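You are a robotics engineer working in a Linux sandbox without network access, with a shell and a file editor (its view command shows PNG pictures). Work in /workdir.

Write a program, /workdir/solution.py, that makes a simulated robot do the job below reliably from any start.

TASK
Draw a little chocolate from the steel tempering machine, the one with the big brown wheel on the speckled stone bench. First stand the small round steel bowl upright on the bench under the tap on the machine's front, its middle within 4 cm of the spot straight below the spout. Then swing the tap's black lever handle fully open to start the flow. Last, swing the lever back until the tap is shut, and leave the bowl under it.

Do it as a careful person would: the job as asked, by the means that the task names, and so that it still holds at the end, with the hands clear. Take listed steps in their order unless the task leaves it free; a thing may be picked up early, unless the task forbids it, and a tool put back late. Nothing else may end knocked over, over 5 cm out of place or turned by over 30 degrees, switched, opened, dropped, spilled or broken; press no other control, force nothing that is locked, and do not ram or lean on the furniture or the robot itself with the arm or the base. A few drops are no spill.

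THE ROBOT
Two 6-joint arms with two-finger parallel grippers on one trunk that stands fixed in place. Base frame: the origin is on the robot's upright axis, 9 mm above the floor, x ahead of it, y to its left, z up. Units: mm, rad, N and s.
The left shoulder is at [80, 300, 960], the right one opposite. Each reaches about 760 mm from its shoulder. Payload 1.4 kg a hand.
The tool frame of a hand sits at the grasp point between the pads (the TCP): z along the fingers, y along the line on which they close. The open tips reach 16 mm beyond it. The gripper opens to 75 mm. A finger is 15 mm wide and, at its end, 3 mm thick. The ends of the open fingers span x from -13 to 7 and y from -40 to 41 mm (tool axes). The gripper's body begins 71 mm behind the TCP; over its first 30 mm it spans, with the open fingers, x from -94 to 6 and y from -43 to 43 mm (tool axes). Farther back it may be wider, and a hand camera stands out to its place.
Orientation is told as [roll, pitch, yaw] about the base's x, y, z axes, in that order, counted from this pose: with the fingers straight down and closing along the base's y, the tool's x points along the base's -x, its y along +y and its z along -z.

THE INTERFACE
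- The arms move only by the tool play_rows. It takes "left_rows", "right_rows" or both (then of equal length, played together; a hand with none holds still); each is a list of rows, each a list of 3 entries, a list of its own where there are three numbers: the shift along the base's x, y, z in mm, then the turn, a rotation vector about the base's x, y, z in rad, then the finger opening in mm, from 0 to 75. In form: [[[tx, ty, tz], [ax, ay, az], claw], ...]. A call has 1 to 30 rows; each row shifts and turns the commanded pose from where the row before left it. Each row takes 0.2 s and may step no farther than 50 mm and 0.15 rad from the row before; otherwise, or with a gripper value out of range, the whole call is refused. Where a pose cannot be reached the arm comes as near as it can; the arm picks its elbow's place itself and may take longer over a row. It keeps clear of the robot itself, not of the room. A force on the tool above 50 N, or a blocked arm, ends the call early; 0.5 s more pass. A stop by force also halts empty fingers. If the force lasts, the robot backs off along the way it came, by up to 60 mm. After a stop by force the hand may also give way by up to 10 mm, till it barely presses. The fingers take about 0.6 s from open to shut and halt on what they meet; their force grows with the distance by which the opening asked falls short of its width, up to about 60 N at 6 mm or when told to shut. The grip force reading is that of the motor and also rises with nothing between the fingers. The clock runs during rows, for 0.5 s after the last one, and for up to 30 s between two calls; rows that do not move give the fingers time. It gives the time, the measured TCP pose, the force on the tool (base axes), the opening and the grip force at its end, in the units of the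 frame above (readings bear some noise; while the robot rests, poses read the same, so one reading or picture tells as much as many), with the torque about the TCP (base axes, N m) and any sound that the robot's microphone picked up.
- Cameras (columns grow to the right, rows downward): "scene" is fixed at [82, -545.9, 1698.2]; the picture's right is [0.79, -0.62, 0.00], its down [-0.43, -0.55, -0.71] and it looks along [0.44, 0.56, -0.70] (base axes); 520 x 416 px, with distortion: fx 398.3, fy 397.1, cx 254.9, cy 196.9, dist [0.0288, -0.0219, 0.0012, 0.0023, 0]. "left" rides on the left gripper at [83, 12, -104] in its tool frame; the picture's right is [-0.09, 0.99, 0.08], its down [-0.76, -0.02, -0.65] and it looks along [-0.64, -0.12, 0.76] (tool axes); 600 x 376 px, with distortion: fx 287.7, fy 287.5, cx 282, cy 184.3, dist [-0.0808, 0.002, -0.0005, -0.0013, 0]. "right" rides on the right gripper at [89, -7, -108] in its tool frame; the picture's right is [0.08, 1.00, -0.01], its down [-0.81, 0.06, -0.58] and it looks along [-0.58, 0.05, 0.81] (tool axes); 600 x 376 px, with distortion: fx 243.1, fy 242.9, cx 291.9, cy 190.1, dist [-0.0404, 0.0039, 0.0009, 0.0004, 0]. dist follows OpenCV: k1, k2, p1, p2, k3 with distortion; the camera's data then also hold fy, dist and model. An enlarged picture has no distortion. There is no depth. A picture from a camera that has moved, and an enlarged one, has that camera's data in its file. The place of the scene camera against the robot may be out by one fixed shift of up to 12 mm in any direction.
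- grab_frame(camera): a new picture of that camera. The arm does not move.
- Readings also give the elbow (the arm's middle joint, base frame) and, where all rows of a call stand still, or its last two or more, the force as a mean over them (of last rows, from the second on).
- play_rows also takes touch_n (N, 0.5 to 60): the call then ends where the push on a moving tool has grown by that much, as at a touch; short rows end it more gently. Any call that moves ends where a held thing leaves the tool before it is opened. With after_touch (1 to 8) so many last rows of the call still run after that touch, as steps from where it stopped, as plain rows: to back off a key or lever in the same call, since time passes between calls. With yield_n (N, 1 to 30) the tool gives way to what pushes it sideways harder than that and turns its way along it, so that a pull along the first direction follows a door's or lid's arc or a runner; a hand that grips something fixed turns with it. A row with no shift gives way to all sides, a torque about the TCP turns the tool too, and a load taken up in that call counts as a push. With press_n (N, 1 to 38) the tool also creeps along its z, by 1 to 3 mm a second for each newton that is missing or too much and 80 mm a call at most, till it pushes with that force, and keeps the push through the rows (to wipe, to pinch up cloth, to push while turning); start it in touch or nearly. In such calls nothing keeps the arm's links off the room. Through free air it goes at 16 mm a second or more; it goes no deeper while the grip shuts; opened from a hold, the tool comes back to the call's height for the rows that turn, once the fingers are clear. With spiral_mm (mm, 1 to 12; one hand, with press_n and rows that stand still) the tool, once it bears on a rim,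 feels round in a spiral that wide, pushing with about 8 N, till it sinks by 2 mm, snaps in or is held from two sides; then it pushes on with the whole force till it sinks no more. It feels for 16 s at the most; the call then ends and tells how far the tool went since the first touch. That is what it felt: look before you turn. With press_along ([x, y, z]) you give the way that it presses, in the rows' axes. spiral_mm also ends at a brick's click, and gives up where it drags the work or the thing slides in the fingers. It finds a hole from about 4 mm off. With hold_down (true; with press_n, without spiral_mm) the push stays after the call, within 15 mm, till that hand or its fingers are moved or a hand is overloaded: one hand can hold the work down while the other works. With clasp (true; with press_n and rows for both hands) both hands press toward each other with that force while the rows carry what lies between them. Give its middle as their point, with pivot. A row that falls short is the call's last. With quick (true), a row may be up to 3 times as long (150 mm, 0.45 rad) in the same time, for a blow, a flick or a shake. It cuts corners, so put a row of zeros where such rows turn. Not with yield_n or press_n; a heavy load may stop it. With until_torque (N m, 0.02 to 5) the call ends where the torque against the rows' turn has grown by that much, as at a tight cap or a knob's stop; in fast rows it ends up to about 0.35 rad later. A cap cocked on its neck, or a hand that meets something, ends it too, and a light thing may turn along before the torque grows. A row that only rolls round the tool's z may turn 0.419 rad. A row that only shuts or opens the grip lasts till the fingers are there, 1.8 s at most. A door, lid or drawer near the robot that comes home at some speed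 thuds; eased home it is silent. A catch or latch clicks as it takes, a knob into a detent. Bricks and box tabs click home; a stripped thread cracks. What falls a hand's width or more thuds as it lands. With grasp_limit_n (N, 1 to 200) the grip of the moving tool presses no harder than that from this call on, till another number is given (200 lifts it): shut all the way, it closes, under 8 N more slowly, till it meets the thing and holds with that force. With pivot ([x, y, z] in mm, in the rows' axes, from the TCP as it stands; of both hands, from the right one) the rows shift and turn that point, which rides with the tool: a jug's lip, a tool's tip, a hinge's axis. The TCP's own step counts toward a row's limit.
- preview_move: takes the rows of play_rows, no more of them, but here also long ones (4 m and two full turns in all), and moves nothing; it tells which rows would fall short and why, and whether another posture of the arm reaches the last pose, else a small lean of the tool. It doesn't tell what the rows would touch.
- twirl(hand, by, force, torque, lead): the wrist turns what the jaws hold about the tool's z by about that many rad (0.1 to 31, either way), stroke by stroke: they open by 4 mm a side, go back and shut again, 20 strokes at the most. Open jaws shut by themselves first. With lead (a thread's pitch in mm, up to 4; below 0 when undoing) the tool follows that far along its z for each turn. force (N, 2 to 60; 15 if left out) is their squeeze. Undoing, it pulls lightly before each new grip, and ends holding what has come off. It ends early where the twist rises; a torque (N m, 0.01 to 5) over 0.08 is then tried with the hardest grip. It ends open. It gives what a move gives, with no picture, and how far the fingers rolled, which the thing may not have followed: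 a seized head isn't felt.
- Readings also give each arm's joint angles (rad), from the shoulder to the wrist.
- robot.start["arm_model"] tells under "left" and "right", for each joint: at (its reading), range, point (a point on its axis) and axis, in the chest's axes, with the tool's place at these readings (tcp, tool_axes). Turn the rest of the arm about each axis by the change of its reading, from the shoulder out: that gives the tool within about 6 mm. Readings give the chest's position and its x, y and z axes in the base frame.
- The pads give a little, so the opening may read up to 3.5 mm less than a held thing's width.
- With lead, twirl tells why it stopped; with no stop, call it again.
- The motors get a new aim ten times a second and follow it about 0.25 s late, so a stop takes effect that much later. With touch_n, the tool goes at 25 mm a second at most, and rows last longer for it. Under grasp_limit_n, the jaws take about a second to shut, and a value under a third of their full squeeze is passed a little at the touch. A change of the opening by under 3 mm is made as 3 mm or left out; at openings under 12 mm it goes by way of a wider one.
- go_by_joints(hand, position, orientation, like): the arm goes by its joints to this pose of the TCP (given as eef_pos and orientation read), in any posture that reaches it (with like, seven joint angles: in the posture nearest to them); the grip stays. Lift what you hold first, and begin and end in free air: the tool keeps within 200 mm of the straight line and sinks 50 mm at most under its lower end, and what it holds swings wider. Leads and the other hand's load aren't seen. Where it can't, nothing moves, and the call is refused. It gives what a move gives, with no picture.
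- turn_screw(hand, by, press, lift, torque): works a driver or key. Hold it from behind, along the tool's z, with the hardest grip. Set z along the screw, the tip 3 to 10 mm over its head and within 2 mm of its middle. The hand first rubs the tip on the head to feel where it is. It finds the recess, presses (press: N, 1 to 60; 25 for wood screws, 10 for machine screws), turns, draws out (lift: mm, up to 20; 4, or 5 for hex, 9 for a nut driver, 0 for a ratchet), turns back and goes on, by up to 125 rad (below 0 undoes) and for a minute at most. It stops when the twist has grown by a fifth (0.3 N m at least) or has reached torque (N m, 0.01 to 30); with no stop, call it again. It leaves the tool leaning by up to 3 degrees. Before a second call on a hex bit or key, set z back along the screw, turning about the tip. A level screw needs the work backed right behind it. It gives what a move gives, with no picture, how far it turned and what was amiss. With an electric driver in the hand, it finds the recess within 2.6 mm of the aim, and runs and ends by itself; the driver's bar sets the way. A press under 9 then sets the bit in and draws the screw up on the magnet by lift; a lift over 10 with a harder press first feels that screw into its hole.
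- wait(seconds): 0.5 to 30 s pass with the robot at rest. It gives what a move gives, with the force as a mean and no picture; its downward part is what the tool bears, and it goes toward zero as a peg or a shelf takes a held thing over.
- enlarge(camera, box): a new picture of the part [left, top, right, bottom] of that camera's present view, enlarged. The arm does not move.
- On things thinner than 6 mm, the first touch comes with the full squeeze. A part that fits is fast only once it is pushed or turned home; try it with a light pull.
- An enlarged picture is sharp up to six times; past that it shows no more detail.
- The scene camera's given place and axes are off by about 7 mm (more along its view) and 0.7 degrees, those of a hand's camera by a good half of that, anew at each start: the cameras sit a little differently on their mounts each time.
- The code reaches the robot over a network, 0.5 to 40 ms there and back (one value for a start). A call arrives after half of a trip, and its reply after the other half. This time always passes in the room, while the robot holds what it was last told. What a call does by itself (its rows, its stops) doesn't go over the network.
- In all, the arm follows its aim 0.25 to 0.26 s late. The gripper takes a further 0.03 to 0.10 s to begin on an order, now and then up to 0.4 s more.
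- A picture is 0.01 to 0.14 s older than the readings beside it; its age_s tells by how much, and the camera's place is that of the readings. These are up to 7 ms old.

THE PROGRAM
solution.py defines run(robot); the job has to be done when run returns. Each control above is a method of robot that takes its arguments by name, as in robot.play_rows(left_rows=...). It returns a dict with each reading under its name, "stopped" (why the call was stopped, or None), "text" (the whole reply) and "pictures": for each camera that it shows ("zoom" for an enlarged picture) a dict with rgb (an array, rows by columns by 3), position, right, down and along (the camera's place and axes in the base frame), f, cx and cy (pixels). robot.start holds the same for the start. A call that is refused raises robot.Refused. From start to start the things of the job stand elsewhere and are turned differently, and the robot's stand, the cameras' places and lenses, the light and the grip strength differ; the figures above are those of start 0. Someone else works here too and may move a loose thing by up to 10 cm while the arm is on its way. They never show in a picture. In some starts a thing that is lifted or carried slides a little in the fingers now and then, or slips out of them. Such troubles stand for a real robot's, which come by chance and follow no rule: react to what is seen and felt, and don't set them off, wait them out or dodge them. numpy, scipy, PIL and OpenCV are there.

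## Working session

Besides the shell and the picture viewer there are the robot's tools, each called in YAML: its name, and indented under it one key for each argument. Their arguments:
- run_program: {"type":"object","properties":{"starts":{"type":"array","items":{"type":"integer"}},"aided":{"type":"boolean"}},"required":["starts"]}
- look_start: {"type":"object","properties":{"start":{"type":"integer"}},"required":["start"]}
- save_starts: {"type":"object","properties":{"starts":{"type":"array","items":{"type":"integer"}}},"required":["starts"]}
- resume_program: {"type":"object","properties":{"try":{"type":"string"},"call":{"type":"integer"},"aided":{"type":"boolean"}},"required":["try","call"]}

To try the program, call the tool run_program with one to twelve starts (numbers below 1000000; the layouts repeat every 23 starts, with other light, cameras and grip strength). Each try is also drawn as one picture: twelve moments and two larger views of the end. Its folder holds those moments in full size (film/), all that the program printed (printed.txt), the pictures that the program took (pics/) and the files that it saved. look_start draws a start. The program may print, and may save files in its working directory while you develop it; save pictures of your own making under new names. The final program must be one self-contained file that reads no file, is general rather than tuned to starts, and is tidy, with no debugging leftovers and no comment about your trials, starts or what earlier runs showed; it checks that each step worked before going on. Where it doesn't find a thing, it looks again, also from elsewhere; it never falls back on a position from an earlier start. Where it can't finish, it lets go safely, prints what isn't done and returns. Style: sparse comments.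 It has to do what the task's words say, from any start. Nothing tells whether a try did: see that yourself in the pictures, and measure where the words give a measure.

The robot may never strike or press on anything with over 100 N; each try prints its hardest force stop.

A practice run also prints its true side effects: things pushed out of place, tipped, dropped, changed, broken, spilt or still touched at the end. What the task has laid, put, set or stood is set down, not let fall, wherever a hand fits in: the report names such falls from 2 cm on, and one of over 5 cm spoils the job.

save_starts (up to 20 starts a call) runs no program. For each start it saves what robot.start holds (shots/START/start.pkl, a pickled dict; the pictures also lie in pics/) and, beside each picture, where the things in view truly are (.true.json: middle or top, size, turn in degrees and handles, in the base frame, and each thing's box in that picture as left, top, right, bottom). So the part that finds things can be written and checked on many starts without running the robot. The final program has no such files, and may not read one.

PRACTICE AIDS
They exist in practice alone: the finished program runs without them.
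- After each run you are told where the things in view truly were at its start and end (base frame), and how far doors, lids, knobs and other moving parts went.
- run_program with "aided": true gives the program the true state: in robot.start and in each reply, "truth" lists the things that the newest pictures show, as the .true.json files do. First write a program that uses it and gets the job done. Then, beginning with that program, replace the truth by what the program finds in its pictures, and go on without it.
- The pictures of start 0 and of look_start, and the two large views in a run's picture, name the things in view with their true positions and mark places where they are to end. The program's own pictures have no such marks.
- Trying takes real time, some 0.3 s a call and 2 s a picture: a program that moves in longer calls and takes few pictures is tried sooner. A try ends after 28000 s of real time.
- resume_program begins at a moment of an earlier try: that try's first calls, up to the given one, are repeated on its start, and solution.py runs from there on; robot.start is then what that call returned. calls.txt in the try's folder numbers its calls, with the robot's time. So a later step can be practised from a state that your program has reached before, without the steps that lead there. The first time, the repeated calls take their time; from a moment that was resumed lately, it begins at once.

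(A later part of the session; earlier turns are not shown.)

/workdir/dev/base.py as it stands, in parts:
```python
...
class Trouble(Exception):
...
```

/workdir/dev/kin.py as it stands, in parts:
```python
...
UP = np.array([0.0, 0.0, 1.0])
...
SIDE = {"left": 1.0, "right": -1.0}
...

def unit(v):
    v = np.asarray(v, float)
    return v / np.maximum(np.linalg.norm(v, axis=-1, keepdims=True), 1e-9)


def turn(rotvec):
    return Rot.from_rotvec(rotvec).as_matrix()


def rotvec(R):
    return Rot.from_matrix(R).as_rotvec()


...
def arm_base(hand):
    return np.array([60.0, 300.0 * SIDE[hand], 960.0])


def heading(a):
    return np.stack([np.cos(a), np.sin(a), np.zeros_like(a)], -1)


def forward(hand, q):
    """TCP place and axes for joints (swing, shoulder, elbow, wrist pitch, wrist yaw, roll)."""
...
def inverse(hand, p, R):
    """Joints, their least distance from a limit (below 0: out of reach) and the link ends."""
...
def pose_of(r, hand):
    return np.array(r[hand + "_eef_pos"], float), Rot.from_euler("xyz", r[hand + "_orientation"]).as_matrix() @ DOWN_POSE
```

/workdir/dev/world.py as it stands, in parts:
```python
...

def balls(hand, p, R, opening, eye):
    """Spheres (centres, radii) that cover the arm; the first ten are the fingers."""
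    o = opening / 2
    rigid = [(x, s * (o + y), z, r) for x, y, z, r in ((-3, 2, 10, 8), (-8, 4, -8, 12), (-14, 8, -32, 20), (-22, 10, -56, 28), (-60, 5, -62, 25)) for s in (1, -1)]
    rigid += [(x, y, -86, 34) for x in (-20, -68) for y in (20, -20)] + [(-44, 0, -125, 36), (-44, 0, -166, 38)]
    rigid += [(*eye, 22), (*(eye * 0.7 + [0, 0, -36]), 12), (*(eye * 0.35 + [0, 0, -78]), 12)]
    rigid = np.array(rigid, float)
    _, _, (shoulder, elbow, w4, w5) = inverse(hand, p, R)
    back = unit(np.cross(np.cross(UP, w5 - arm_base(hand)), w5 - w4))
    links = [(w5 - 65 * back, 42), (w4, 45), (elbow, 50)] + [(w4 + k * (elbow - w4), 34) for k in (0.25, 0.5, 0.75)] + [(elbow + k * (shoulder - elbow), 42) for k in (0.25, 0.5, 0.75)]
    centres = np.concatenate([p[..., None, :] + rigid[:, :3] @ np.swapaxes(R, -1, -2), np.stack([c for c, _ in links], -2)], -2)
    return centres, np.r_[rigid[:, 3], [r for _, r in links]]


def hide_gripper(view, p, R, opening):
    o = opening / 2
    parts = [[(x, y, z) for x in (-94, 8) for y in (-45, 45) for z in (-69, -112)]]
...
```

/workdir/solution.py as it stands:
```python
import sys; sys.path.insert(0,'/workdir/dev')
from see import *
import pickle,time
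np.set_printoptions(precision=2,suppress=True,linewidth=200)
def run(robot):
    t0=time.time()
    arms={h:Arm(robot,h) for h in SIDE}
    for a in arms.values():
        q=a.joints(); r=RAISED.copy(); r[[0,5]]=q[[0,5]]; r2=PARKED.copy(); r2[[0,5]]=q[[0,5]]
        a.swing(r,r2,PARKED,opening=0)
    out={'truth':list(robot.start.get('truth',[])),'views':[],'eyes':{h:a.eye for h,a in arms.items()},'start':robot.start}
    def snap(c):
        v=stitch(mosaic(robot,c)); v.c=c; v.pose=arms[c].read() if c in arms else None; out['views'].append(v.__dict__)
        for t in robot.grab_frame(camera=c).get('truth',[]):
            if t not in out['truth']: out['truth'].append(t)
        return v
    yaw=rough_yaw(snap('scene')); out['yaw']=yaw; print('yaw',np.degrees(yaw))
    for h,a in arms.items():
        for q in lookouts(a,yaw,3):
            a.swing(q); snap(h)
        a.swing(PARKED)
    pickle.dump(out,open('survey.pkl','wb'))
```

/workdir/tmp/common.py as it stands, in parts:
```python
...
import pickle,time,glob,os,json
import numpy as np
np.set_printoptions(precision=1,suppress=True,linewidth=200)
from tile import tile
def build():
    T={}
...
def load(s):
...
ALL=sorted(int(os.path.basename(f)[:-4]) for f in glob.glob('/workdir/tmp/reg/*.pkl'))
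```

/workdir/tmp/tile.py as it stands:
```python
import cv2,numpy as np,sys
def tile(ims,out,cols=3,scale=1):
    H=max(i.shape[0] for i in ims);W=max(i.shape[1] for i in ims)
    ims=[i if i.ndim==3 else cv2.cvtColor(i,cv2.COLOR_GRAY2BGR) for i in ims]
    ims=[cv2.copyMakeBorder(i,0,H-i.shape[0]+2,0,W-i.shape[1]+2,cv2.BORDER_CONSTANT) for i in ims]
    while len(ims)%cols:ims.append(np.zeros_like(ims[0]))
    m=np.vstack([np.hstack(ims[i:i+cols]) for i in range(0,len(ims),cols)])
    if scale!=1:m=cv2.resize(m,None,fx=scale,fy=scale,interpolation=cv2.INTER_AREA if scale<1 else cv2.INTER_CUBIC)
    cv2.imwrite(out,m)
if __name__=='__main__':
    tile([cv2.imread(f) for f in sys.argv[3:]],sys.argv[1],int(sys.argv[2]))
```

View /workdir/tmp/a.png

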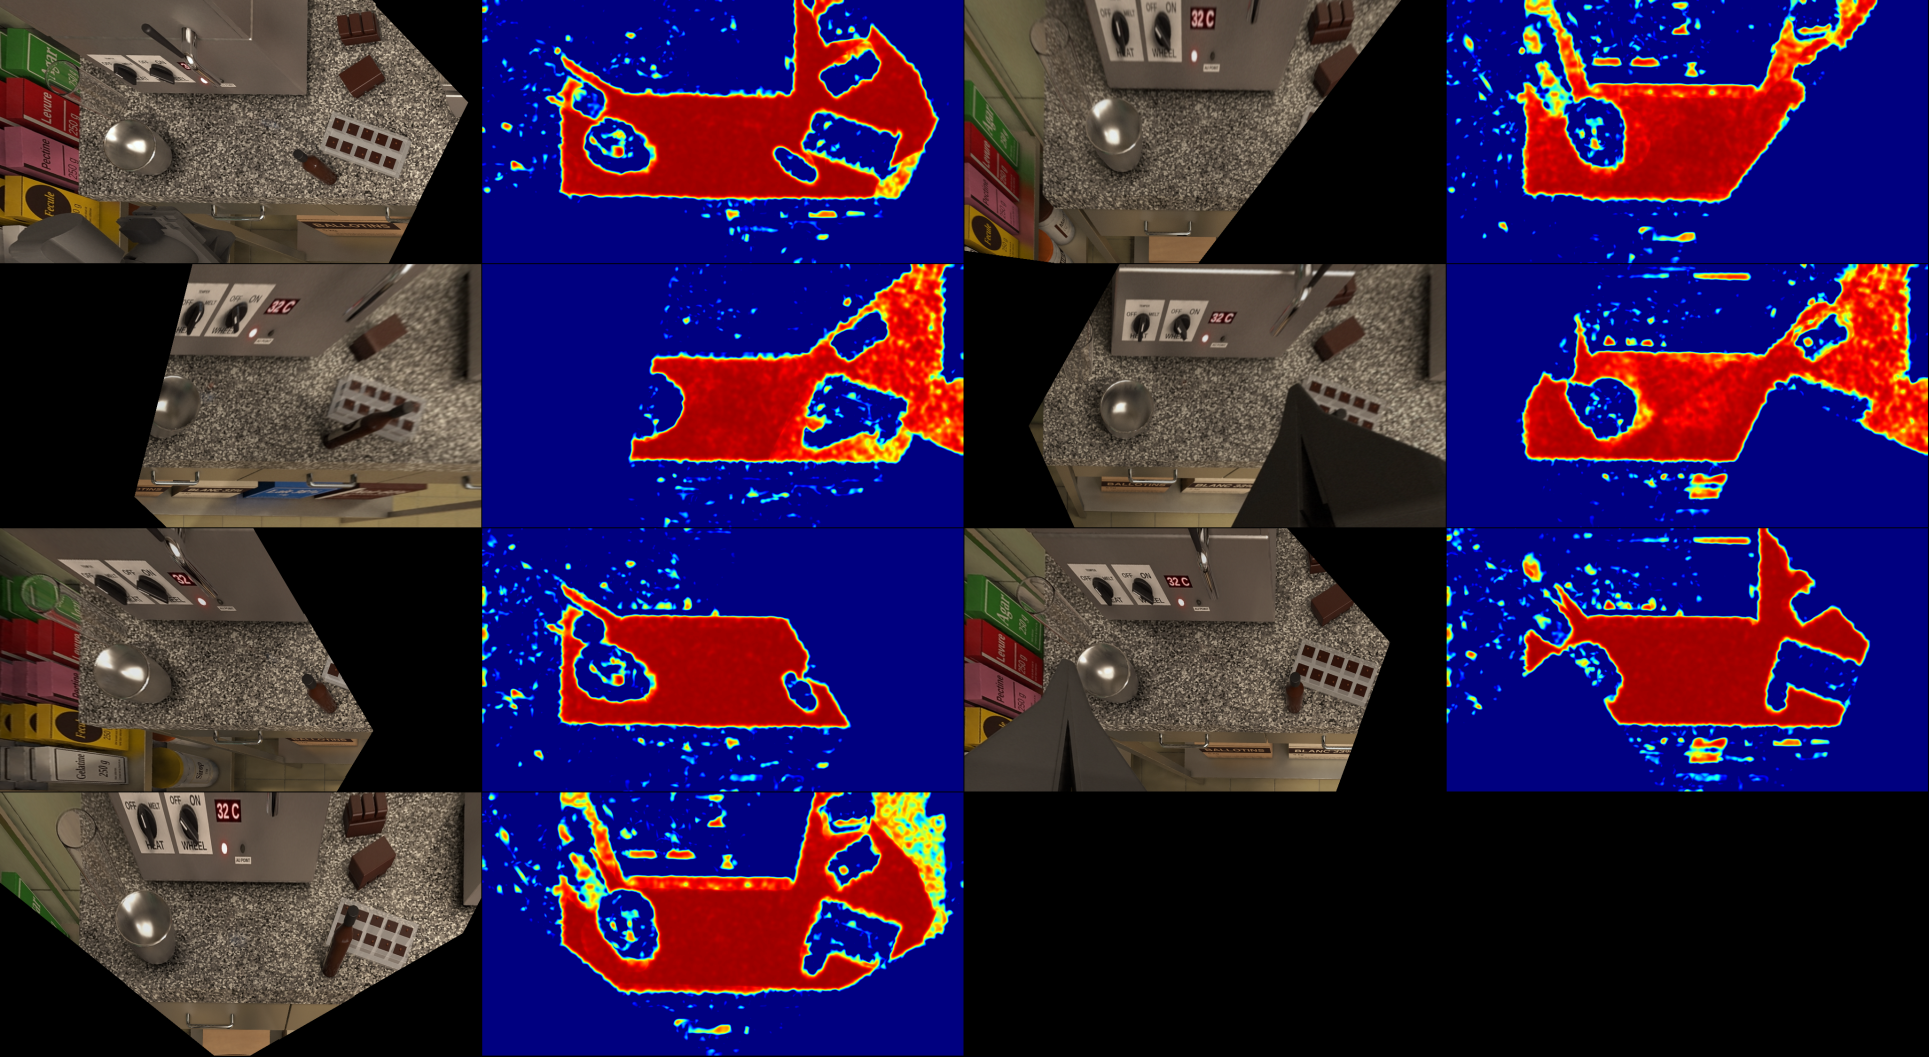

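```bash
cd /workdir && mkdir -p old && cp dev/*.py old/ && cp solution.py old/survey_solution.py && mkdir -p src && cp dev/kin.py src/a_kin.py && python - <<'E'
s=open('/workdir/src/a_kin.py').read()
s=s.replace("import numpy as np\nfrom scipy.spatial.transform import Rotation as Rot\n\n","")
s+='''

def balls(hand, p, R, opening, eye):
    """Spheres (centres, radii) that cover the arm; the first ten are the fingers."""
    o = opening / 2
    rigid = [(x, s * (o + y), z, r) for x, y, z, r in FINGER for s in (1, -1)]
    rigid += [(x, y, -86, 34) for x in (-20, -68) for y in (20, -20)] + [(-44, 0, -125, 36), (-44, 0, -166, 38)]
    rigid += [(*eye, 22), (*(eye * 0.7 + [0, 0, -36]), 12), (*(eye * 0.35 + [0, 0, -78]), 12)]
    rigid = np.array(rigid, float)
    _, _, (shoulder, elbow, w4, w5) = inverse(hand, p, R)
    under = unit(np.cross(np.cross(UP, w5 - arm_base(hand)), w5 - w4))
    links = [(w5 - 65 * under, 42), (w4, 45), (elbow, 50)]
    links += [(elbow + k * (end - elbow), r) for end, r in ((w4, 34), (shoulder, 42)) for k in (0.25, 0.5, 0.75)]
    centres = np.concatenate([p[..., None, :] + rigid[:, :3] @ np.swapaxes(R, -1, -2), np.stack([c for c, _ in links], -2)], -2)
    return centres, np.r_[rigid[:, 3], [r for _, r in links]]
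'''
s=s.replace("\n\ndef unit","FINGER = ((-3, 2, 10, 8), (-8, 4, -8, 12), (-14, 8, -32, 20), (-22, 10, -56, 28), (-60, 5, -62, 25))\n\n\nclass Trouble(Exception):\n    pass\n\n\ndef unit",1)
open('/workdir/src/a_kin.py','w').write(s)
E
cat > src/0_head.py <<'E'
"""Stands the steel bowl under the tempering machine's tap, opens the tap fully and shuts it again."""
from itertools import product

import cv2
import numpy as np
from scipy import ndimage
from scipy.optimize import least_squares, minimize
from scipy.sparse import coo_matrix
from scipy.sparse.csgraph import dijkstra
from scipy.spatial import cKDTree
from scipy.spatial.transform import Rotation as Rot

E
cat > src/b_view.py <<'E'


def blur(image, sigma):
    return cv2.GaussianBlur(image, (0, 0), sigma)


def disc(radius):
    return cv2.getStructuringElement(cv2.MORPH_ELLIPSE, (2 * radius + 1, 2 * radius + 1))


def sample(image, uv):
    return ndimage.map_coordinates(image, [uv[..., 1], uv[..., 0]], np.float32, order=1)


class View:
    """An undistorted picture with its camera; the columns of R are right, down and along."""

    def __init__(self, rgb, f, centre, p, R):
        self.rgb, self.f, self.centre, self.p, self.R = rgb, f, np.asarray(centre, float), p, R
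        self.read = (p, R)
        self.clear = np.ones(rgb.shape[:2], np.uint8)
        self.arm = self.joints = None

    @classmethod
    def of(cls, pic):
        R = np.stack([pic["right"], pic["down"], pic["along"]], 1)
        return cls(pic["rgb"], pic["f"], (pic["cx"], pic["cy"]), np.array(pic["position"], float), turn(rotvec(R)))

    def project(self, P):
        d = (P - self.p) @ self.R
        uv = self.centre + self.f * d[..., :2] / np.maximum(d[..., 2:], 1.0)
        return np.where(d[..., 2:] > 1.0, uv, -1e4)

    def on_level(self, uv, z):
        d = (uv - self.centre) / self.f
        d = np.concatenate([d, np.ones_like(d[..., :1])], -1) @ self.R.T
        return self.p + d * (z - self.p[2]) / np.minimum(d[..., 2:], -1e-3)

    def shade(self):
        return np.log(self.rgb.mean(2, dtype=np.float32) + 12)

    def hide(self, corners):
        if ((corners - self.p) @ self.R[:, 2]).min() > 2:
            cv2.fillConvexPoly(self.clear, cv2.convexHull(self.project(corners).astype(np.int32)), 0)

    def hide_gripper(self, p, R, opening):
        self.hide(p + np.array(list(product((-94, 8), (-45, 45), (-69, -112)))) @ R.T)
        cuts = ((-8, 4, 4, 18), (-16, 7, 10, -10), (-50, 8, 25, -46), (-94, 8, 27, -72))
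        for s in (1, -1):
            self.hide(p + np.array([(x, s * (opening / 2 + y), z) for *xs, thick, z in cuts for x in xs for y in (-2, thick)]) @ R.T)

    def hide_balls(self, centres, radii):
        t = np.linspace(0, 2 * np.pi, 16)[:, None]
        for c, r in zip(centres, radii):
            a = unit(np.cross(c - self.p, self.R[:, 0]))
            self.hide(c + (r + 12) * (np.cos(t) * a + np.sin(t) * np.cross(unit(c - self.p), a)))


def mosaic(robot, camera, tiles=3):
    """The camera's whole view, pieced together from enlarged parts."""
    h, w = robot.start["pictures"][camera]["rgb"].shape[:2]
    parts = []
    for i, j in product(range(tiles), repeat=2):
        box = np.clip(np.array([j * w, i * h, (j + 1) * w, (i + 1) * h]) / tiles + [-3, -3, 3, 3], 0, [w, h, w, h])
        parts.append(View.of(robot.enlarge(camera=camera, box=box.tolist())["pictures"]["zoom"]))
    f = min(v.f for v in parts) * 1.1
    spans = [np.array([-v.centre, v.rgb.shape[1::-1] - v.centre - 1]) * f / v.f for v in parts]
    low, high = np.min(spans, (0, 1)), np.max(spans, (0, 1))
    size = tuple((high - low).astype(int))
    total, weight = np.zeros(size[::-1] + (3,), np.float32), np.zeros(size[::-1], np.float32)
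    for v, span in zip(parts, spans):
        A = np.c_[np.eye(2) * f / v.f, span[0] - low]
        fade = cv2.warpAffine(np.outer(*map(np.bartlett, v.rgb.shape[:2])).astype(np.float32), A, size)
        total += fade[..., None] * cv2.warpAffine(v.rgb, A, size, flags=cv2.INTER_CUBIC, borderMode=cv2.BORDER_REPLICATE)
        weight += fade
    view = View((total / np.maximum(weight, 1e-9)[..., None] + 0.5).astype(np.uint8), f, -low, parts[-1].p, parts[-1].R)
    view.clear = (weight > 0).astype(np.uint8)
    return view
E
cat > src/c_bench.py <<'E'


class Sheet:
    """A level grid along the bench: rows run away from the robot, columns to its left."""

    def __init__(self, yaw, z, deep=(330, 1030), wide=(-640, 640), cell=1.25):
        self.yaw, self.z, self.cell = yaw, z, cell
        self.inward, self.left = heading(yaw), heading(yaw + np.pi / 2)
        self.origin = deep[0] * self.inward + wide[0] * self.left + z * UP
        self.size = (int((wide[1] - wide[0]) / cell), int((deep[1] - deep[0]) / cell))

    def points(self, uv):
        return self.origin + self.cell * (uv[..., :1] * self.left + uv[..., 1:] * self.inward)

    def cells(self, P):
        return (P - self.origin) @ np.stack([self.left, self.inward], 1) / self.cell

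    def warp(self, view, image):
        K = np.array([[view.f, 0, view.centre[0]], [0, view.f, view.centre[1]], [0, 0, 1]])
        H = K @ view.R.T @ np.stack([self.left * self.cell, self.inward * self.cell, self.origin - view.p], 1)
        flat = cv2.warpPerspective(image, H, self.size, flags=cv2.INTER_LINEAR | cv2.WARP_INVERSE_MAP)
        flat[np.add.outer(H[2, 1] * np.arange(self.size[1]), H[2, 0] * np.arange(self.size[0])) + H[2, 2] < 1] = 0
        return flat

    def grain(self, view, scales=(1.0, 4.0, 5.0)):
        """The fine pattern of the bench as seen from above, and its strength."""
        fine, coarse, patch = np.array(scales) / self.cell
        shade = self.warp(view, view.shade())
        band = (blur(shade, fine) - blur(shade, coarse)) * cv2.erode(self.warp(view, view.clear), disc(4))
        strength = np.sqrt(blur(band**2, patch))
        return band / (strength + 0.02), strength


def speckled(grain, cell):
    """Where the pattern is strong in every direction."""
    gx, gy = (cv2.Sobel(grain, cv2.CV_32F, k, 1 - k, scale=0.125 / cell) for k in (1, 0))
    xx, yy, xy = (blur(m, 5.0 / cell) for m in (gx * gx, gy * gy, gx * gy))
    weakest = (xx + yy) / 2 - np.hypot((xx - yy) / 2, xy)
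    return cv2.morphologyEx((weakest > 0.025).astype(np.uint8), cv2.MORPH_OPEN, disc(int(16 / cell)))


def rough_yaw(scene):
    """The way from the robot to the nearest edge of the speckled bench."""
    sheet = Sheet(0.0, BENCH_GUESS, (-200, 1100), (-950, 950), 1.5)
    grain, strength = sheet.grain(scene)
    mask = cv2.morphologyEx(speckled(grain, sheet.cell) & (strength > 0.035), cv2.MORPH_OPEN, disc(20))
    count, labels, stats, _ = cv2.connectedComponentsWithStats(mask)
    if count < 2:
        return None
    top = (labels == 1 + stats[1:, 4].argmax()).astype(np.uint8)
    ys, xs = np.nonzero(top > cv2.erode(top, disc(1)))
    real = cv2.erode(sheet.warp(scene, scene.clear), disc(12))[ys, xs] > 0
    yaws = np.radians(np.arange(-70.0, 71.0))
    depth = sheet.points(np.stack([xs, ys], 1)) @ heading(yaws).T
    nearest = depth.min(0)
    straight = (depth[real] < nearest + 12).sum(0)
    return yaws[np.argmax(straight + 2 * np.minimum(nearest, 300) + 0.2 * nearest)]


def to_bytes(grain):
    return np.clip(128 + 55 * grain, 0, 255).astype(np.uint8)


def features(grain, mask):
    smooth = np.abs(blur(grain, 1.5))
    ys, xs = np.nonzero((smooth == cv2.dilate(smooth, disc(4))) & (mask > 0))
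    if len(xs) < 20:
        return None
    keys, marks = cv2.SIFT_create().compute(to_bytes(grain), [cv2.KeyPoint(float(x), float(y), 4.0, 0.0) for x, y in zip(xs, ys)])
    return np.array([k.pt for k in keys]), unit(marks - marks.mean(0)).astype(np.float32)


def match(a, b):
    """Pairs of like speckles in two patterns that may lie far apart."""
    if a is None or b is None:
        return None
    likeness = a[1] @ b[1].T
    best = likeness.argmax(1)
    mine = np.arange(len(best))
    good = mine[(likeness.argmax(0)[best] == mine) & (np.linalg.norm(a[0] - b[0][best], axis=1) < 300)]
    good = good[np.argsort(-likeness[good, best[good]])[:1200]]
    if len(good) < 25:
        return None
    pa, pb = a[0][good], b[0][best[good]]
    joint = np.c_[pa / 40, (pb - pa) / 10]
    backed = cKDTree(joint).query_ball_point(joint, 1.0, return_length=True) >= 3
    if backed.sum() < 25:
        return None
    pa, pb = pa[backed], pb[backed]
    H, inside = cv2.findHomography(pa, pb, cv2.RANSAC, 2.0, maxIters=4000)
    if H is None or inside.sum() < 25:
        return None
    return pa[inside.ravel() > 0], pb[inside.ravel() > 0]


def track(a, b):
    """Sub-pixel pairs between two patterns that nearly coincide."""
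    alike = blur(blur(a, 1.0) * blur(b, 1.0), 6.0) > 0.12
    ys, xs = np.nonzero(alike[8::16, 8::16])
    if len(xs) < 12:
        return None
    pa = np.stack([xs, ys], 1).astype(np.float32) * 16 + 8
    pb, found, _ = cv2.calcOpticalFlowPyrLK(to_bytes(a), to_bytes(b), pa, None, winSize=(19, 19), maxLevel=0)
    good = (found.ravel() > 0) & (np.linalg.norm(pa - pb, axis=1) < 2.5)
    return (pa[good], pb[good]) if good.sum() >= 12 else None


def adjust(free, fixed, links, z):
    """Fits the free views' poses, the arms' errors and at first the bench's height so that linked pixels meet on the bench."""
    arms = list({v.arm.hand: v.arm for v in free if v.arm}.values())
    before = [(v.p, v.R) for v in free]

    def misfit(x):
        level = z if fixed else z + 10 * x[0]
        errors = [x[:1] / 50, x[1 + 6 * len(free):]]
        for arm, flaw in zip(arms, errors[1].reshape(-1, 12)):
            arm.flaw = flaw * FLAW
        for v, (p, R), d in zip(free, before, x[1:].reshape(-1, 6)):
            v.p, v.R = p + 10 * d[:3], turn(0.03 * d[3:]) @ R
        for v in free + [v for v in fixed if v.arm in arms]:
            p, R = v.arm.camera_pose(v.joints) if v.arm else v.read
            mm, rad = (2.0, 0.008) if v.arm else (7.0, 0.01)
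            errors += [(v.p - p) / mm, rotvec(v.R @ R.T) / rad]
        for a, b, ua, ub in links:
            gap = (a.on_level(ua, level) - b.on_level(ub, level))[:, :2].ravel()
            gap *= (a.read[0][2] - z) / (a.p[2] - level) / 0.7
            errors.append(gap / (1 + gap**2 / 4) ** 0.25)
        return np.concatenate(errors)

    x = np.concatenate([np.zeros(1 + 6 * len(free))] + [arm.flaw / FLAW for arm in arms])
    fit = least_squares(misfit, x, method="lm", max_nfev=30 * len(x), xtol=1e-4, ftol=1e-4)
    misfit(fit.x)
    return z if fixed else z + 10 * fit.x[0]


class Bench:
    """The speckled top. Its pattern tells where each picture was taken and where nothing stands."""

    def __init__(self, yaw):
        self.sheet = Sheet(yaw, BENCH_GUESS)
        self.views = []

    def add(self, views):
        """Places the new views against the known ones and returns those that could be placed."""
        for v in views:
            if v.arm:
                v.p, v.R = v.arm.camera_pose(v.joints)
        for fine in (False, True) if self.views else (False, False, True):
            for v in views:
                v.grain = self.sheet.grain(v)[0]
                v.marks = features(v.grain, speckled(v.grain, self.sheet.cell))
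            links = []
            for k, a in enumerate(views):
                for b in self.views[:7] + views[:k]:
                    pair = track(a.grain, b.grain) if fine else match(a.marks, b.marks)
                    if pair:
                        pa, pb = (self.sheet.points(p[::1 + len(p) // 120]) for p in pair)
                        links.append((a, b, a.project(pa), b.project(pb)))
            if not links:
                return []
            self.sheet = Sheet(self.sheet.yaw, adjust(views, self.views, links, self.sheet.z))
        for v in views:
            v.grain = self.sheet.grain(v)[0]
        self.mark_bare(views)
        views = [v for v in views if v.bare.sum() * self.sheet.cell**2 > 6000]
        self.views = self.views[:7] + self.views[7:][-7:] + views
        return views

    def mark_bare(self, views):
        """Notes for each view where it shows the same speckles as some other view."""
        patch = 5.0 / self.sheet.cell
        for v in views:
            v.band = self.sheet.grain(v, (1.5, 3.5, 3.0))[0]
            v.power = np.sqrt(blur(v.band**2, patch) + 0.01)
            v.seen = cv2.erode(self.sheet.warp(v, v.clear), disc(6))
        for v in views:
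            others = [o for o in self.views + views if np.linalg.norm(v.p - o.p) > 60]
            alike = np.max([0 * v.band] + [blur(v.band * o.band, patch) / (v.power * o.power) for o in others], 0)
            core = cv2.erode((alike > 0.75).astype(np.uint8), disc(12))
            v.bare = ndimage.binary_propagation(core, mask=cv2.morphologyEx((alike > 0.7).astype(np.uint8), cv2.MORPH_OPEN, disc(4))).astype(np.uint8)

    def behind(self, view, P):
        """The cells of the sheet that lie behind the points as the view sees them."""
        drop = np.maximum(view.p[2] - P[..., 2:], 1.0)
        return self.sheet.cells(view.p + (P - view.p) * (view.p[2] - self.sheet.z) / drop)

    def front_edge(self):
        """The way square to the bench's front edge, and how far off that edge is."""
        top = np.max([v.bare for v in self.views], 0)
        xs = np.flatnonzero(top.any(0))
        yaws = self.sheet.yaw + np.radians(np.arange(-25, 25, 0.2))
        depth = np.sort(self.sheet.points(np.c_[xs, top.argmax(0)[xs]]) @ heading(yaws).T, 0)
        half = len(xs) // 2
        i, k = np.unravel_index(np.argmin(depth[half:] - depth[:-half]), depth[half:].shape)
        return yaws[k], depth[i + half // 2, k]
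E
cat > dev/build.py <<'E'
import glob
open('/workdir/dev/main.py','w').write(''.join(open(f).read() for f in sorted(glob.glob('/workdir/src/*.py'))))
E
python - <<'E'
s=open('/workdir/src/a_kin.py').read()
s=s.replace("FINGER = (","FLAW = np.repeat([0.04, 0.04, 3.0, 0.005], 3)  # likely errors of the joints, and of the camera's place and turn\nRAISED = np.array([0.0, 0.0, 1.62, 1.48, 0.0, 0.0])\nPARKED = np.array([0.0, -0.4, 1.1, 1.48, 0.0, 0.0])\nBENCH_GUESS = 910.0\nFINGER = (",1)
open('/workdir/src/a_kin.py','w').write(s)
E
cat > src/f_arm.py <<'E'


class Arm:
    def __init__(self, robot, hand):
        self.robot, self.hand, self.reply = robot, hand, robot.start
        self.p, self.R = self.read()
        self.opening = 75.0
        self.lens = View.of(robot.start["pictures"][hand])
        self.eye = (self.R.T @ (self.lens.p - self.p), self.R.T @ self.lens.R)
        self.flaw = np.zeros(12)

    def read(self):
        return pose_of(self.reply, self.hand)

    def camera_pose(self, q):
        p, R = forward(self.hand, q + self.flaw[:6])
        return p + R @ (self.eye[0] + self.flaw[6:9]), R @ turn(self.flaw[9:]) @ self.eye[1]
E
python dev/build.py
cat > tmp/reg2.py <<'E'
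from common import *; from main import *; import types
def raw(s):
    f=glob.glob(f'/workdir/runs/01[01]_start{s}/survey.pkl')[0]
    d=pickle.load(open(f,'rb')); robot=types.SimpleNamespace(start=d['start'])
    arms={h:Arm(robot,h) for h in SIDE}; views=[]
    for x in d['views']:
        v=View(x['rgb'],x['f'],x['centre'],*x['read']); v.clear=x['clear']; v.c=x['c']
        for h in SIDE:
            if v.c==h: v.hide_gripper(*x['pose'],0); v.arm=arms[h]; v.joints=inverse(h,*x['pose'])[0]
            else: v.hide_balls(*balls(h,*forward(h,PARKED),0,arms[h].eye[0]))
        views.append(v)
    return arms,views
def truth(s):
    T=pickle.load(open('/workdir/tmp/truth.pkl','rb'))[s%23]; tr={t['name']:t for t in T}
    return T,tr['ganache bowl'],tr['chocolate tempering machine tap']
def got(s):
    return pickle.load(open(f'/workdir/tmp/reg2/{s}.pkl','rb'))
if __name__=='__main__':
  os.makedirs('/workdir/tmp/reg2',exist_ok=True)
  for s in [int(a) for a in sys.argv[1:]] or ALL:
    arms,views=raw(s); T,bowl,tap=truth(s)
    t=time.time(); y0=rough_yaw(views[0]); b=Bench(y0); ok=b.add(views); yaw,edge=b.front_edge()
    n=np.cross(UP,unit(tap['axis']))
    print(s,len(ok),'dz %.1f yaw %.1f %.1f true %.1f edge %.0f lever-edge %.0f  t %.1f'%(b.sheet.z-bowl['foot_top_z'][0],*np.degrees([y0,yaw,np.arctan2(n[1],n[0])]),edge,np.array(tap['pivot'])@heading(yaw)-edge,time.time()-t),[int(v.bare.sum()/640) for v in views],np.array([np.linalg.norm(v.p-v.arm.camera_pose(v.joints)[0]) for v in views if v.arm]),flush=True)
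    for a in arms.values(): a.robot=None
    pickle.dump((arms,b),open(f'/workdir/tmp/reg2/{s}.pkl','wb'))
E
cd tmp && python reg2.py
```

```text
1 7 dz -0.4 yaw 7.0 6.6 true 6.9 edge 490 lever-edge 192  t 6.1 [161, 200, 223, 194, 247, 174, 188] [0.8 0.7 0.5 1.  0.6 0.6]
2 7 dz 1.9 yaw -6.0 -5.0 true -5.7 edge 517 lever-edge 173  t 5.7 [123, 259, 195, 216, 188, 210, 265] [1.2 0.7 2.3 1.1 1.  1.6]
3 7 dz -4.0 yaw 50.0 49.8 true 50.3 edge 513 lever-edge 183  t 6.2 [208, 229, 187, 72, 283, 288, 179] [0.8 2.8 4.1 1.4 2.5 1.2]
5 7 dz -0.1 yaw -40.0 -40.0 true -39.7 edge 508 lever-edge 188  t 5.8 [237, 147, 213, 216, 177, 110, 162] [0.5 1.8 1.9 0.7 1.2 1. ]
6 7 dz 1.4 yaw -51.0 -50.4 true -50.3 edge 472 lever-edge 205  t 6.4 [262, 201, 200, 293, 168, 146, 261] [0.7 0.3 1.  1.1 1.  1. ]
7 7 dz 0.4 yaw 6.0 6.2 true 5.8 edge 470 lever-edge 171  t 5.6 [148, 259, 114, 153, 164, 198, 263] [2.2 2.1 1.3 1.3 1.3 1.2]
8 7 dz 5.3 yaw 1.0 0.4 true 0.6 edge 522 lever-edge 182  t 5.6 [222, 255, 254, 123, 117, 159, 279] [1.1 1.4 0.7 0.8 1.3 1.7]
9 7 dz 0.9 yaw 6.0 5.4 true 5.1 edge 494 lever-edge 173  t 5.7 [106, 101, 202, 165, 221, 150, 264] [0.6 1.4 1.  1.1 1.  0.9]
10 7 dz 1.1 yaw 0.0 0.8 true 1.1 edge 486 lever-edge 174  t 5.8 [252, 250, 206, 215, 222, 212, 252] [1.  0.9 0.3 1.3 0.7 0.8]
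11 7 dz 0.3 yaw 3.0 4.2 true 3.4 edge 485 lever-edge 201  t 6.0 [296, 303, 202, 198, 260, 216, 322] [1.4 0.3 1.2 0.8 0.4 0.4]
12 7 dz 1.3 yaw -39.0 -39.0 true -38.5 edge 471 lever-edge 188  t 6.4 [179, 255, 158, 279, 154, 204, 231] [1.6 1.3 1.7 1.8 2.7 2.7]
13 7 dz -1.5 yaw -2.0 -2.8 true -2.3 edge 507 lever-edge 192  t 6.5 [296, 228, 215, 163, 201, 293, 317] [1.6 2.3 3.2 0.8 1.1 0.5]
14 7 dz 3.5 yaw -4.0 -4.0 true -4.6 edge 494 lever-edge 185  t 6.4 [178, 273, 152, 163, 167, 256, 279] [1.3 1.  2.1 0.7 0.5 1.8]
15 7 dz -0.2 yaw 1.0 1.6 true 1.1 edge 534 lever-edge 176  t 6.4 [288, 223, 252, 204, 145, 194, 275] [0.7 2.5 2.1 0.7 0.6 0.4]
16 7 dz 1.8 yaw -39.0 -38.8 true -39.3 edge 457 lever-edge 201  t 6.7 [125, 141, 241, 267, 158, 246, 202] [0.9 1.5 1.6 0.9 1.2 2.4]
17 7 dz 1.3 yaw 52.0 49.0 true 49.5 edge 475 lever-edge 181  t 5.8 [129, 195, 48, 136, 178, 187, 146] [1.  2.3 2.3 1.5 1.7 1.5]
18 7 dz 2.7 yaw 43.0 42.2 true 43.0 edge 496 lever-edge 195  t 5.9 [170, 219, 68, 182, 213, 192, 223] [2.  2.1 0.6 0.8 0.7 0.6]
19 7 dz -0.0 yaw 5.0 5.4 true 5.7 edge 520 lever-edge 175  t 5.6 [112, 178, 167, 205, 216, 137, 255] [1.5 1.6 1.5 1.6 1.8 1. ]
20 7 dz -7.8 yaw 50.0 52.6 true 51.1 edge 531 lever-edge 164  t 5.7 [185, 151, 51, 151, 163, 181, 150] [1.5 1.5 1.  3.2 4.7 1. ]
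21 7 dz 4.2 yaw -3.0 -1.4 true -1.7 edge 505 lever-edge 194  t 5.8 [260, 197, 232, 235, 138, 178, 220] [0.8 0.9 1.7 0.2 0.3 0.8]
22 7 dz 4.6 yaw -45.0 -47.4 true -46.2 edge 490 lever-edge 198  t 5.8 [137, 181, 180, 195, 198, 138, 179] [0.7 1.7 1.9 0.2 0.3 1.7]
23 7 dz -0.9 yaw -3.0 -2.8 true -2.9 edge 500 lever-edge 194  t 5.7 [253, 201, 216, 251, 164, 196, 279] [1.6 1.8 2.  1.5 1.  1.2]
27 7 dz 0.6 yaw -3.0 -2.4 true -3.4 edge 433 lever-edge 205  t 6.2 [317, 285, 212, 322, 174, 156, 239] [1.  0.6 0.6 0.7 2.  1.7]
```

```bash
cd /workdir && cat > src/d_find.py <<'E'


def darkness(views, P, along=UP):
    """How much the points look, from all views, as if they lay in a thin black bar."""
    total, count = np.zeros(P.shape[:-1]), np.ones(P.shape[:-1])
    for v in views:
        shade = blur(v.shade(), 1.5)
        across = unit(np.cross(P - v.p, along))
        left, a, b, right = (sample(shade, v.project(P + d * across)) for d in (-15, -3, 3, 15))
        seen = sample(cv2.erode(v.clear, np.ones((31, 31)), borderValue=0), v.project(P))
        total += seen * np.tanh((np.minimum(left, right) - (a + b) / 2) / 0.5)
        count += seen
    return total / count


def find_lever(views, frame, edge):
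    """The top of the upright black lever, and how sure that is."""
    grid = frame.grid(edge + np.arange(110, 270, 4.0), np.arange(-380, 340, 3.0), np.arange(140, 350, 6.0))
    score = ndimage.uniform_filter1d(darkness(views, grid), 9, axis=2, mode="constant")
    middle = grid[np.unravel_index(score.argmax(), score.shape)]
    bar = middle + np.arange(-20.0, 21.0, 4.0)[:, None] * UP
    shifts = np.array(list(product(np.arange(-8.0, 8.5), np.arange(-8.0, 8.5), [0.0])))
    score = darkness(views, shifts[:, None] + bar).mean(1)
    middle = middle + np.average(shifts, 0, np.maximum(score - score.max() + 0.1, 0))
    rise = np.arange(0.0, 90.0)
    profile = darkness(views, middle + rise[:, None] * UP)
    return middle + rise[np.argmax(np.cumsum(profile - score.max() / 2))] * UP, score.max()


class Frame:
    """Coordinates on the bench: inward, to the left and above its top."""

    def __init__(self, yaw, z):
        self.yaw, self.z = yaw, z
        self.inward, self.left = heading(yaw), heading(yaw + np.pi / 2)
        self.axes = np.array([self.inward, self.left, UP])

    def grid(self, *ticks):
        return np.stack(np.meshgrid(*ticks, indexing="ij"), -1) @ self.axes + self.z * UP

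    def local(self, P):
        return (P - self.z * UP) @ self.axes.T
E
python dev/build.py; cat > tmp/w4.py <<'E'
from reg2 import *
for s in [int(a) for a in sys.argv[1:]] or ALL:
    arms,b=got(s); T,bowl,tap=truth(s); yaw,edge=b.front_edge(); fr=Frame(yaw,b.sheet.z)
    t=time.time(); top,sure=find_lever(b.views,fr,edge); z=bowl['foot_top_z'][0]
    pv=np.array(tap['pivot']); L=2*(tap['centre'][2]-pv[2])
    print(s,'sure %.2f'%sure,'err',fr.axes@(top-pv-L*UP),'L',L,'pivot h',pv[2]-z,'handle',tap['handles'][0][2]-pv[2],'t %.1f'%(time.time()-t),bowl['size'],flush=True)
E
cd tmp; python w4.py
```

```text
1 sure 0.80 err [  6.3   1.1 -11.4] L 82.0 pivot h 216.0 handle 47.0 t 1.7 [123.0, 123.0, 66.0]
2 sure 0.77 err [ 9.1  2.5 -7.1] L 68.0 pivot h 178.0 handle 39.0 t 1.6 [111.0, 111.0, 55.0]
3 sure 0.74 err [ 10.5 -11.7 -11. ] L 76.0 pivot h 204.0 handle 44.0 t 1.6 [116.0, 116.0, 63.0]
5 sure 0.76 err [  9.8  -1.2 -10.1] L 78.0 pivot h 209.0 handle 45.0 t 1.6 [123.0, 123.0, 64.0]
6 sure 0.76 err [-4.1 -2.2 -8.6] L 80.0 pivot h 213.0 handle 47.0 t 1.6 [125.0, 125.0, 65.0]
7 sure 0.75 err [ 7.6 -1.4 -5.6] L 64.0 pivot h 172.0 handle 37.0 t 1.7 [110.0, 110.0, 53.0]
8 sure 0.73 err [-0.8 -0.1 -3.7] L 70.0 pivot h 189.0 handle 41.0 t 1.5 [111.0, 111.0, 58.0]
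9 sure 0.63 err [ 8.7 -2.3 -7.1] L 70.0 pivot h 187.0 handle 41.0 t 1.5 [114.0, 114.0, 57.0]
10 sure 0.76 err [ 9.3  1.3 -7.9] L 74.0 pivot h 195.0 handle 43.0 t 1.7 [114.0, 114.0, 60.0]
11 sure 0.79 err [ 9.6 -4.3 -7.7] L 74.0 pivot h 196.0 handle 43.0 t 1.7 [128.0, 128.0, 60.0]
12 sure 0.75 err [10.2 -1.3 -6.7] L 80.0 pivot h 210.0 handle 46.0 t 1.7 [124.0, 124.0, 65.0]
13 sure 0.80 err [10.4 -5.7 -8.5] L 74.0 pivot h 197.0 handle 43.0 t 1.6 [127.0, 127.0, 61.0]
14 sure 0.73 err [ 2.3  3.8 -4.5] L 68.0 pivot h 179.0 handle 40.0 t 1.6 [115.0, 115.0, 55.0]
15 sure 0.79 err [ 8.   1.2 -9.2] L 74.0 pivot h 196.0 handle 43.0 t 1.6 [113.0, 113.0, 60.0]
16 sure 0.76 err [-1.3 -6.8 -9.2] L 78.0 pivot h 213.0 handle 46.0 t 1.6 [124.0, 124.0, 65.0]
17 sure 0.65 err [  7.1  -9.5 -10.7] L 74.0 pivot h 199.0 handle 43.0 t 1.6 [116.0, 116.0, 61.0]
18 sure 0.65 err [  6.4 -12.   -7.3] L 72.0 pivot h 190.0 handle 41.0 t 1.6 [125.0, 125.0, 58.0]
19 sure 0.71 err [ 8.  -6.2 -8. ] L 72.0 pivot h 191.0 handle 42.0 t 1.6 [113.0, 113.0, 59.0]
20 sure 0.76 err [ 19.3 -12.4 -13.8] L 74.0 pivot h 194.0 handle 43.0 t 1.7 [112.0, 112.0, 60.0]
21 sure 0.79 err [ 4.2 -2.9 -8.8] L 76.0 pivot h 202.0 handle 44.0 t 1.7 [123.0, 123.0, 62.0]
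22 sure 0.75 err [  4.6   4.  -11.4] L 82.0 pivot h 217.0 handle 48.0 t 1.6 [125.0, 125.0, 67.0]
23 sure 0.76 err [ 9.6 -8.8 -8.9] L 76.0 pivot h 204.0 handle 44.0 t 1.6 [124.0, 124.0, 63.0]
27 sure 0.81 err [ 3.4  9.  -8.4] L 82.0 pivot h 221.0 handle 48.0 t 1.6 [129.0, 129.0, 68.0]
```

```bash
cd /workdir && cat >> src/d_find.py <<'E'


class Bowl:
    PROFILE = np.array([(0.0, 0.45), (0.1, 0.62), (0.25, 0.75), (0.5, 0.88), (0.75, 0.95), (1.0, 1.0)])

    def __init__(self, foot, radius, height):
        self.foot, self.radius, self.height = foot, radius, height

    def outline(self, view, ways):
        """The edge of what the bowl hides of the bench from the view, in each of the level directions."""
        rise, radius = self.PROFILE.T * [[self.height], [self.radius]]
        spread = 1 / (1 - rise / max(view.p[2] - self.foot[..., 2].flat[0], 1.2 * self.height))
        reach = self.foot - view.p
        k = np.argmax(((reach @ ways.T)[..., None] + radius) * spread, -1)
        return view.p + (reach[..., None, :] + radius[k, None] * ways) * spread[k, None]


def outline_fit(bench, views, top, bowl, gap):
    """The share of the outline with bare bench outside and none inside, and how much of it shows."""
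    ways = heading(np.linspace(0, 2 * np.pi, 40, endpoint=False))
    total, count = 0.0, 0.0
    for v in views:
        outline = bowl.outline(v, ways)
        inner, outer = (bench.sheet.cells(outline + d * ways) for d in (-gap, gap))
        weight = sample(v.seen, inner) * sample(v.seen, outer)
        inside = sample(v.bare, inner)
        weight *= np.maximum(sample(top, outer), inside)
        total, count = total + np.mean(weight * (sample(v.bare, outer) - inside), -1), count + weight.mean(-1)
    return total / (count + 0.25), count


def rim_fit(views, bowl):
    """How well the pictures' edges run along the rim."""
    ways = heading(np.linspace(0, 2 * np.pi, 120, endpoint=False))
    total, count = 0.0, 30.0
    for v in views:
        uv = v.project(bowl.foot + bowl.height * UP + bowl.radius * ways)
        along = unit(np.roll(uv, 1, 0) - np.roll(uv, -1, 0))
        seen = sample(v.clear, uv)
        total += seen @ (sample(v.edges[0], uv) * (along[:, 1]**2 - along[:, 0]**2) - sample(v.edges[1], uv) * 2 * along[:, 0] * along[:, 1])
        count += seen.sum()
    return total / count


def edge_ways(view):
    shade = blur(view.shade(), 1.0)
    gx, gy = (cv2.Sobel(shade, cv2.CV_32F, k, 1 - k, scale=0.125) for k in (1, 0))
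    power = blur(gx * gx + gy * gy, 1.5) + 0.02**2
    return blur(gx * gx - gy * gy, 1.5) / power, blur(2 * gx * gy, 1.5) / power


def bowl_candidates(bench, views, places):
    top = np.max([v.bare for v in bench.views], 0)
    places = places[np.max([sample(v.bare, bench.sheet.cells(places)) for v in views], 0) < 0.5]
    radii = (52.0, 58.0, 64.0, 70.0)
    scores = np.array([outline_fit(bench, views, top, Bowl(places, r, 1.02 * r), 9.0)[0] for r in radii])
    found = []
    while len(found) < 3 and scores.size and scores.max() > 0.25:
        k, i = np.unravel_index(scores.argmax(), scores.shape)
        scores[:, np.linalg.norm(places - places[i], axis=1) < 60] = 0
        make = lambda x: Bowl(places[i] + [x[0], x[1], 0], x[2], x[3])
        x = np.array([0, 0, radii[k], 1.02 * radii[k]])
        odd = lambda x: 0.5 * (x[3] / x[2] - 1.02) ** 2
        outlined = lambda x: np.mean([outline_fit(bench, views, top, make(x), gap)[0] for gap in (3.0, 6.0, 9.0)])
        x1 = minimize(lambda x: odd(x) - outlined(x), x, method="Nelder-Mead", options=dict(initial_simplex=x + 4 * np.eye(5, 4), xatol=0.3, fatol=0.01)).x
        x2 = minimize(lambda x: odd(x) - 0.5 * outlined(x) - rim_fit(views, make(x)), x1, method="Nelder-Mead", options=dict(initial_simplex=x1 + 3 * np.eye(5, 4), xatol=0.2, fatol=0.01)).x
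        found.append((make(x1), make(x2), outline_fit(bench, views, top, make(x2), 7.0)[0], rim_fit(views, make(x2))))
    return found
E
python dev/build.py; cat > tmp/w5.py <<'E'
from reg2 import *
for s in [int(a) for a in sys.argv[1:]] or ALL:
    arms,b=got(s); T,bowl,tap=truth(s); yaw,edge=b.front_edge(); fr=Frame(yaw,b.sheet.z)
    t=time.time()
    for v in b.views: v.edges=edge_ways(v)
    F=bowl_candidates(b,b.views,fr.grid(edge+np.arange(20,260,5.),np.arange(-550,550,5.),[0.]).reshape(-1,3))
    o=''
    for b1,b2,sc,rim in F[:1]:
        for q in (b1,b2): o+=' %s R%5.1f h%5.1f |'%(np.array2string((fr.axes@(q.foot-bowl['centre']))[:2],formatter={'all':lambda x:'%5.1f'%x}),q.radius-bowl['size'][0]/2,q.height-bowl['size'][2])
    print('%2d'%s,o,' '.join('%.2f/%.2f'%f[2:] for f in F),'t %.1f'%(time.time()-t),flush=True)
E
cd tmp; python w5.py
```

```text
 1  [  6.6   1.5] R  4.2 h  0.3 | [  6.2   1.0] R  0.2 h  1.6 | 0.82/0.65 0.70/-0.07 0.66/0.16 t 1.7
 2  [  8.4   2.0] R  2.4 h  0.5 | [  7.2   1.4] R -0.9 h  1.2 | 0.87/0.65 0.56/0.10 0.61/0.11 t 1.6
 3  [ 10.4  -9.9] R  3.6 h  2.6 | [ 10.2 -10.4] R  0.4 h  0.2 | 0.80/0.69 0.51/0.07 0.51/0.02 t 1.5
 5  [ 12.8   0.9] R  2.5 h  1.3 | [ 11.1  -0.2] R -0.0 h  1.1 | 0.84/0.65 0.64/-0.07 0.54/0.12 t 1.7
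 6  [ -4.5  -2.0] R  2.4 h  2.2 | [ -4.5  -3.6] R -0.3 h  1.8 | 0.83/0.63 0.54/0.04 0.56/0.28 t 1.7
 7  [  7.4  -0.3] R  2.8 h  2.4 | [  7.2   0.3] R -0.2 h  1.6 | 0.79/0.69 0.63/0.11 0.55/0.06 t 1.7
 8  [  2.5   0.4] R  1.5 h -0.3 | [  0.8   0.1] R -1.0 h -0.5 | 0.81/0.70 0.52/0.05 0.39/0.05 t 1.7
 9  [ 11.8  -1.1] R  2.3 h  1.1 | [ 10.3  -2.0] R -0.4 h  1.0 | 0.86/0.66 0.76/0.24 0.57/0.02 t 1.5
10  [  8.2   1.9] R  1.7 h  0.3 | [  7.8   1.6] R -0.6 h  0.6 | 0.82/0.68 0.57/0.07 0.56/0.09 t 1.6
11  [ 14.3  -3.0] R  2.1 h  0.1 | [ 11.1  -2.5] R -0.0 h  0.2 | 0.75/0.66 0.68/-0.03 0.66/-0.05 t 1.3
12  [ 12.1   0.9] R  2.3 h  2.0 | [ 12.0  -0.2] R -0.1 h  0.7 | 0.75/0.66 0.78/0.12 0.60/0.03 t 1.5
13  [ 12.1  -3.6] R  2.9 h  0.1 | [ 10.6  -4.0] R -0.2 h  0.5 | 0.74/0.65 0.77/0.07 0.59/0.07 t 1.5
14  [  2.5   2.4] R  1.1 h  1.9 | [  2.1   1.8] R -0.6 h -0.3 | 0.85/0.64 0.61/0.18 0.57/0.06 t 1.8
15  [ 11.2   2.9] R  3.3 h  0.0 | [  8.3   3.3] R -0.3 h  0.6 | 0.77/0.64 0.55/0.03 0.55/0.12 t 1.8
16  [ -5.0  -7.9] R  3.1 h  2.7 | [ -6.2  -7.8] R  0.1 h  1.1 | 0.78/0.74 0.69/-0.01 0.67/-0.02 t 1.5
17  [  8.0  -8.6] R  3.1 h  0.3 | [  6.7  -9.2] R -0.1 h  0.1 | 0.72/0.65 0.44/0.02 0.45/-0.07 t 1.8
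18  [  4.1 -11.6] R  2.2 h  2.2 | [  3.8 -12.1] R -0.4 h  1.3 | 0.89/0.62 0.65/0.18 0.62/0.06 t 1.6
19  [  6.6  -3.5] R  3.0 h  0.4 | [  6.0  -4.9] R  0.0 h  0.2 | 0.78/0.68 0.56/0.01 0.52/0.09 t 1.7
20  [ 17.2 -11.4] R  4.4 h  0.6 | [ 15.2 -11.6] R  0.2 h  2.9 | 0.75/0.66 0.52/0.10 0.47/0.07 t 1.9
21  [  6.5  -2.6] R  1.6 h  1.0 | [  6.2  -3.5] R -1.3 h -0.2 | 0.72/0.64 0.62/0.01 0.58/0.04 t 1.8
22  [  4.6   2.4] R  2.2 h -0.5 | [  4.7   2.0] R -1.3 h -0.9 | 0.76/0.65 0.59/0.21 0.53/0.19 t 1.6
23  [ 16.1  -6.1] R  1.9 h  1.2 | [ 14.8  -6.5] R -0.4 h  0.4 | 0.77/0.67 0.75/0.01 0.51/0.03 t 1.6
27  [  0.1  11.5] R  3.3 h  0.4 | [ -1.5  10.7] R -0.3 h  1.4 | 0.81/0.69 0.66/0.09 0.63/-0.04 t 1.4
```

```bash
cd /workdir && cat > src/e_room.py <<'E'


def heights(bench, views, ground, bowl):
    """How high something other than the bowl may stand on each of the given points of the bench."""
    cells = bench.sheet.cells(ground)
    ways = heading(np.linspace(0, 2 * np.pi, 40))
    shown, shaded = 0, 0
    for v in views:
        shadow = cv2.fillConvexPoly(0 * v.seen, bench.sheet.cells(bowl.outline(v, ways) + 12 * ways).astype(np.int32), 1)
        shown, shaded = shown + sample(v.seen & (1 - shadow), cells), shaded + sample(shadow, cells)
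    taken = ((shown > 1.5) | (shaded < 0.5)) & (np.linalg.norm(ground - bowl.foot, axis=-1) > bowl.radius + 6)
    height = np.zeros(taken.shape)
    for z in np.arange(0.0, TALLEST, 10.0):
        taken[taken] = np.max([sample(v.bare, bench.behind(v, ground[taken] + z * UP)) for v in views], 0) < 0.5
        height[taken] = z + 10
    return ndimage.grey_opening(height, 3)
E
sed -i 's/^BENCH_GUESS = 910.0/BENCH_GUESS, TALLEST = 910.0, 260.0/' src/a_kin.py
python dev/build.py; cat > tmp/w6.py <<'E'
from reg2 import *
ims=[]
for s in [int(a) for a in sys.argv[1:]] or ALL:
    arms,b=got(s); T,bowl,tap=truth(s); yaw,edge=b.front_edge(); fr=Frame(yaw,b.sheet.z)
    for v in b.views: v.edges=edge_ways(v)
    B=bowl_candidates(b,b.views,fr.grid(edge+np.arange(20,260,5.),np.arange(-550,550,5.),[0.]).reshape(-1,3))[0][1]
    ns=edge+np.arange(0,300,5.); ls=np.arange(-500,500,5.)
    G=fr.grid(ns,ls,[0.])[:,:,0]
    H=heights(b,b.views,G,B)
    im=cv2.applyColorMap((H/260*255).astype(np.uint8),cv2.COLORMAP_JET); im[H==0]=255
    im=cv2.resize(im[::-1,::-1],None,fx=2.4,fy=2.4,interpolation=cv2.INTER_NEAREST)
    px=lambda P:(int((500-fr.local(np.array(P))[1])/5*2.4),int((edge+300-fr.local(np.array(P))[0])/5*2.4))
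    for t in T:
        if 'foot_top_z' in t and abs(t['foot_top_z'][0]-bowl['foot_top_z'][0])<5:
            cv2.circle(im,px(t['centre']),int(min(t['size'][:2])/10*2.4),(0,0,0),1); cv2.putText(im,t['name'][:7]+' %d'%t['size'][2],px(t['centre']),0,0.4,(200,0,200),1)
    cv2.drawMarker(im,px(tap['pivot']),(0,0,0)); cv2.putText(im,str(s),(3,14),0,0.5,(255,255,255),2)
    ims.append(im)
tile(ims,'/workdir/tmp/a.png',4)
E
cd tmp; python w6.py
```

```text
(no output)
```

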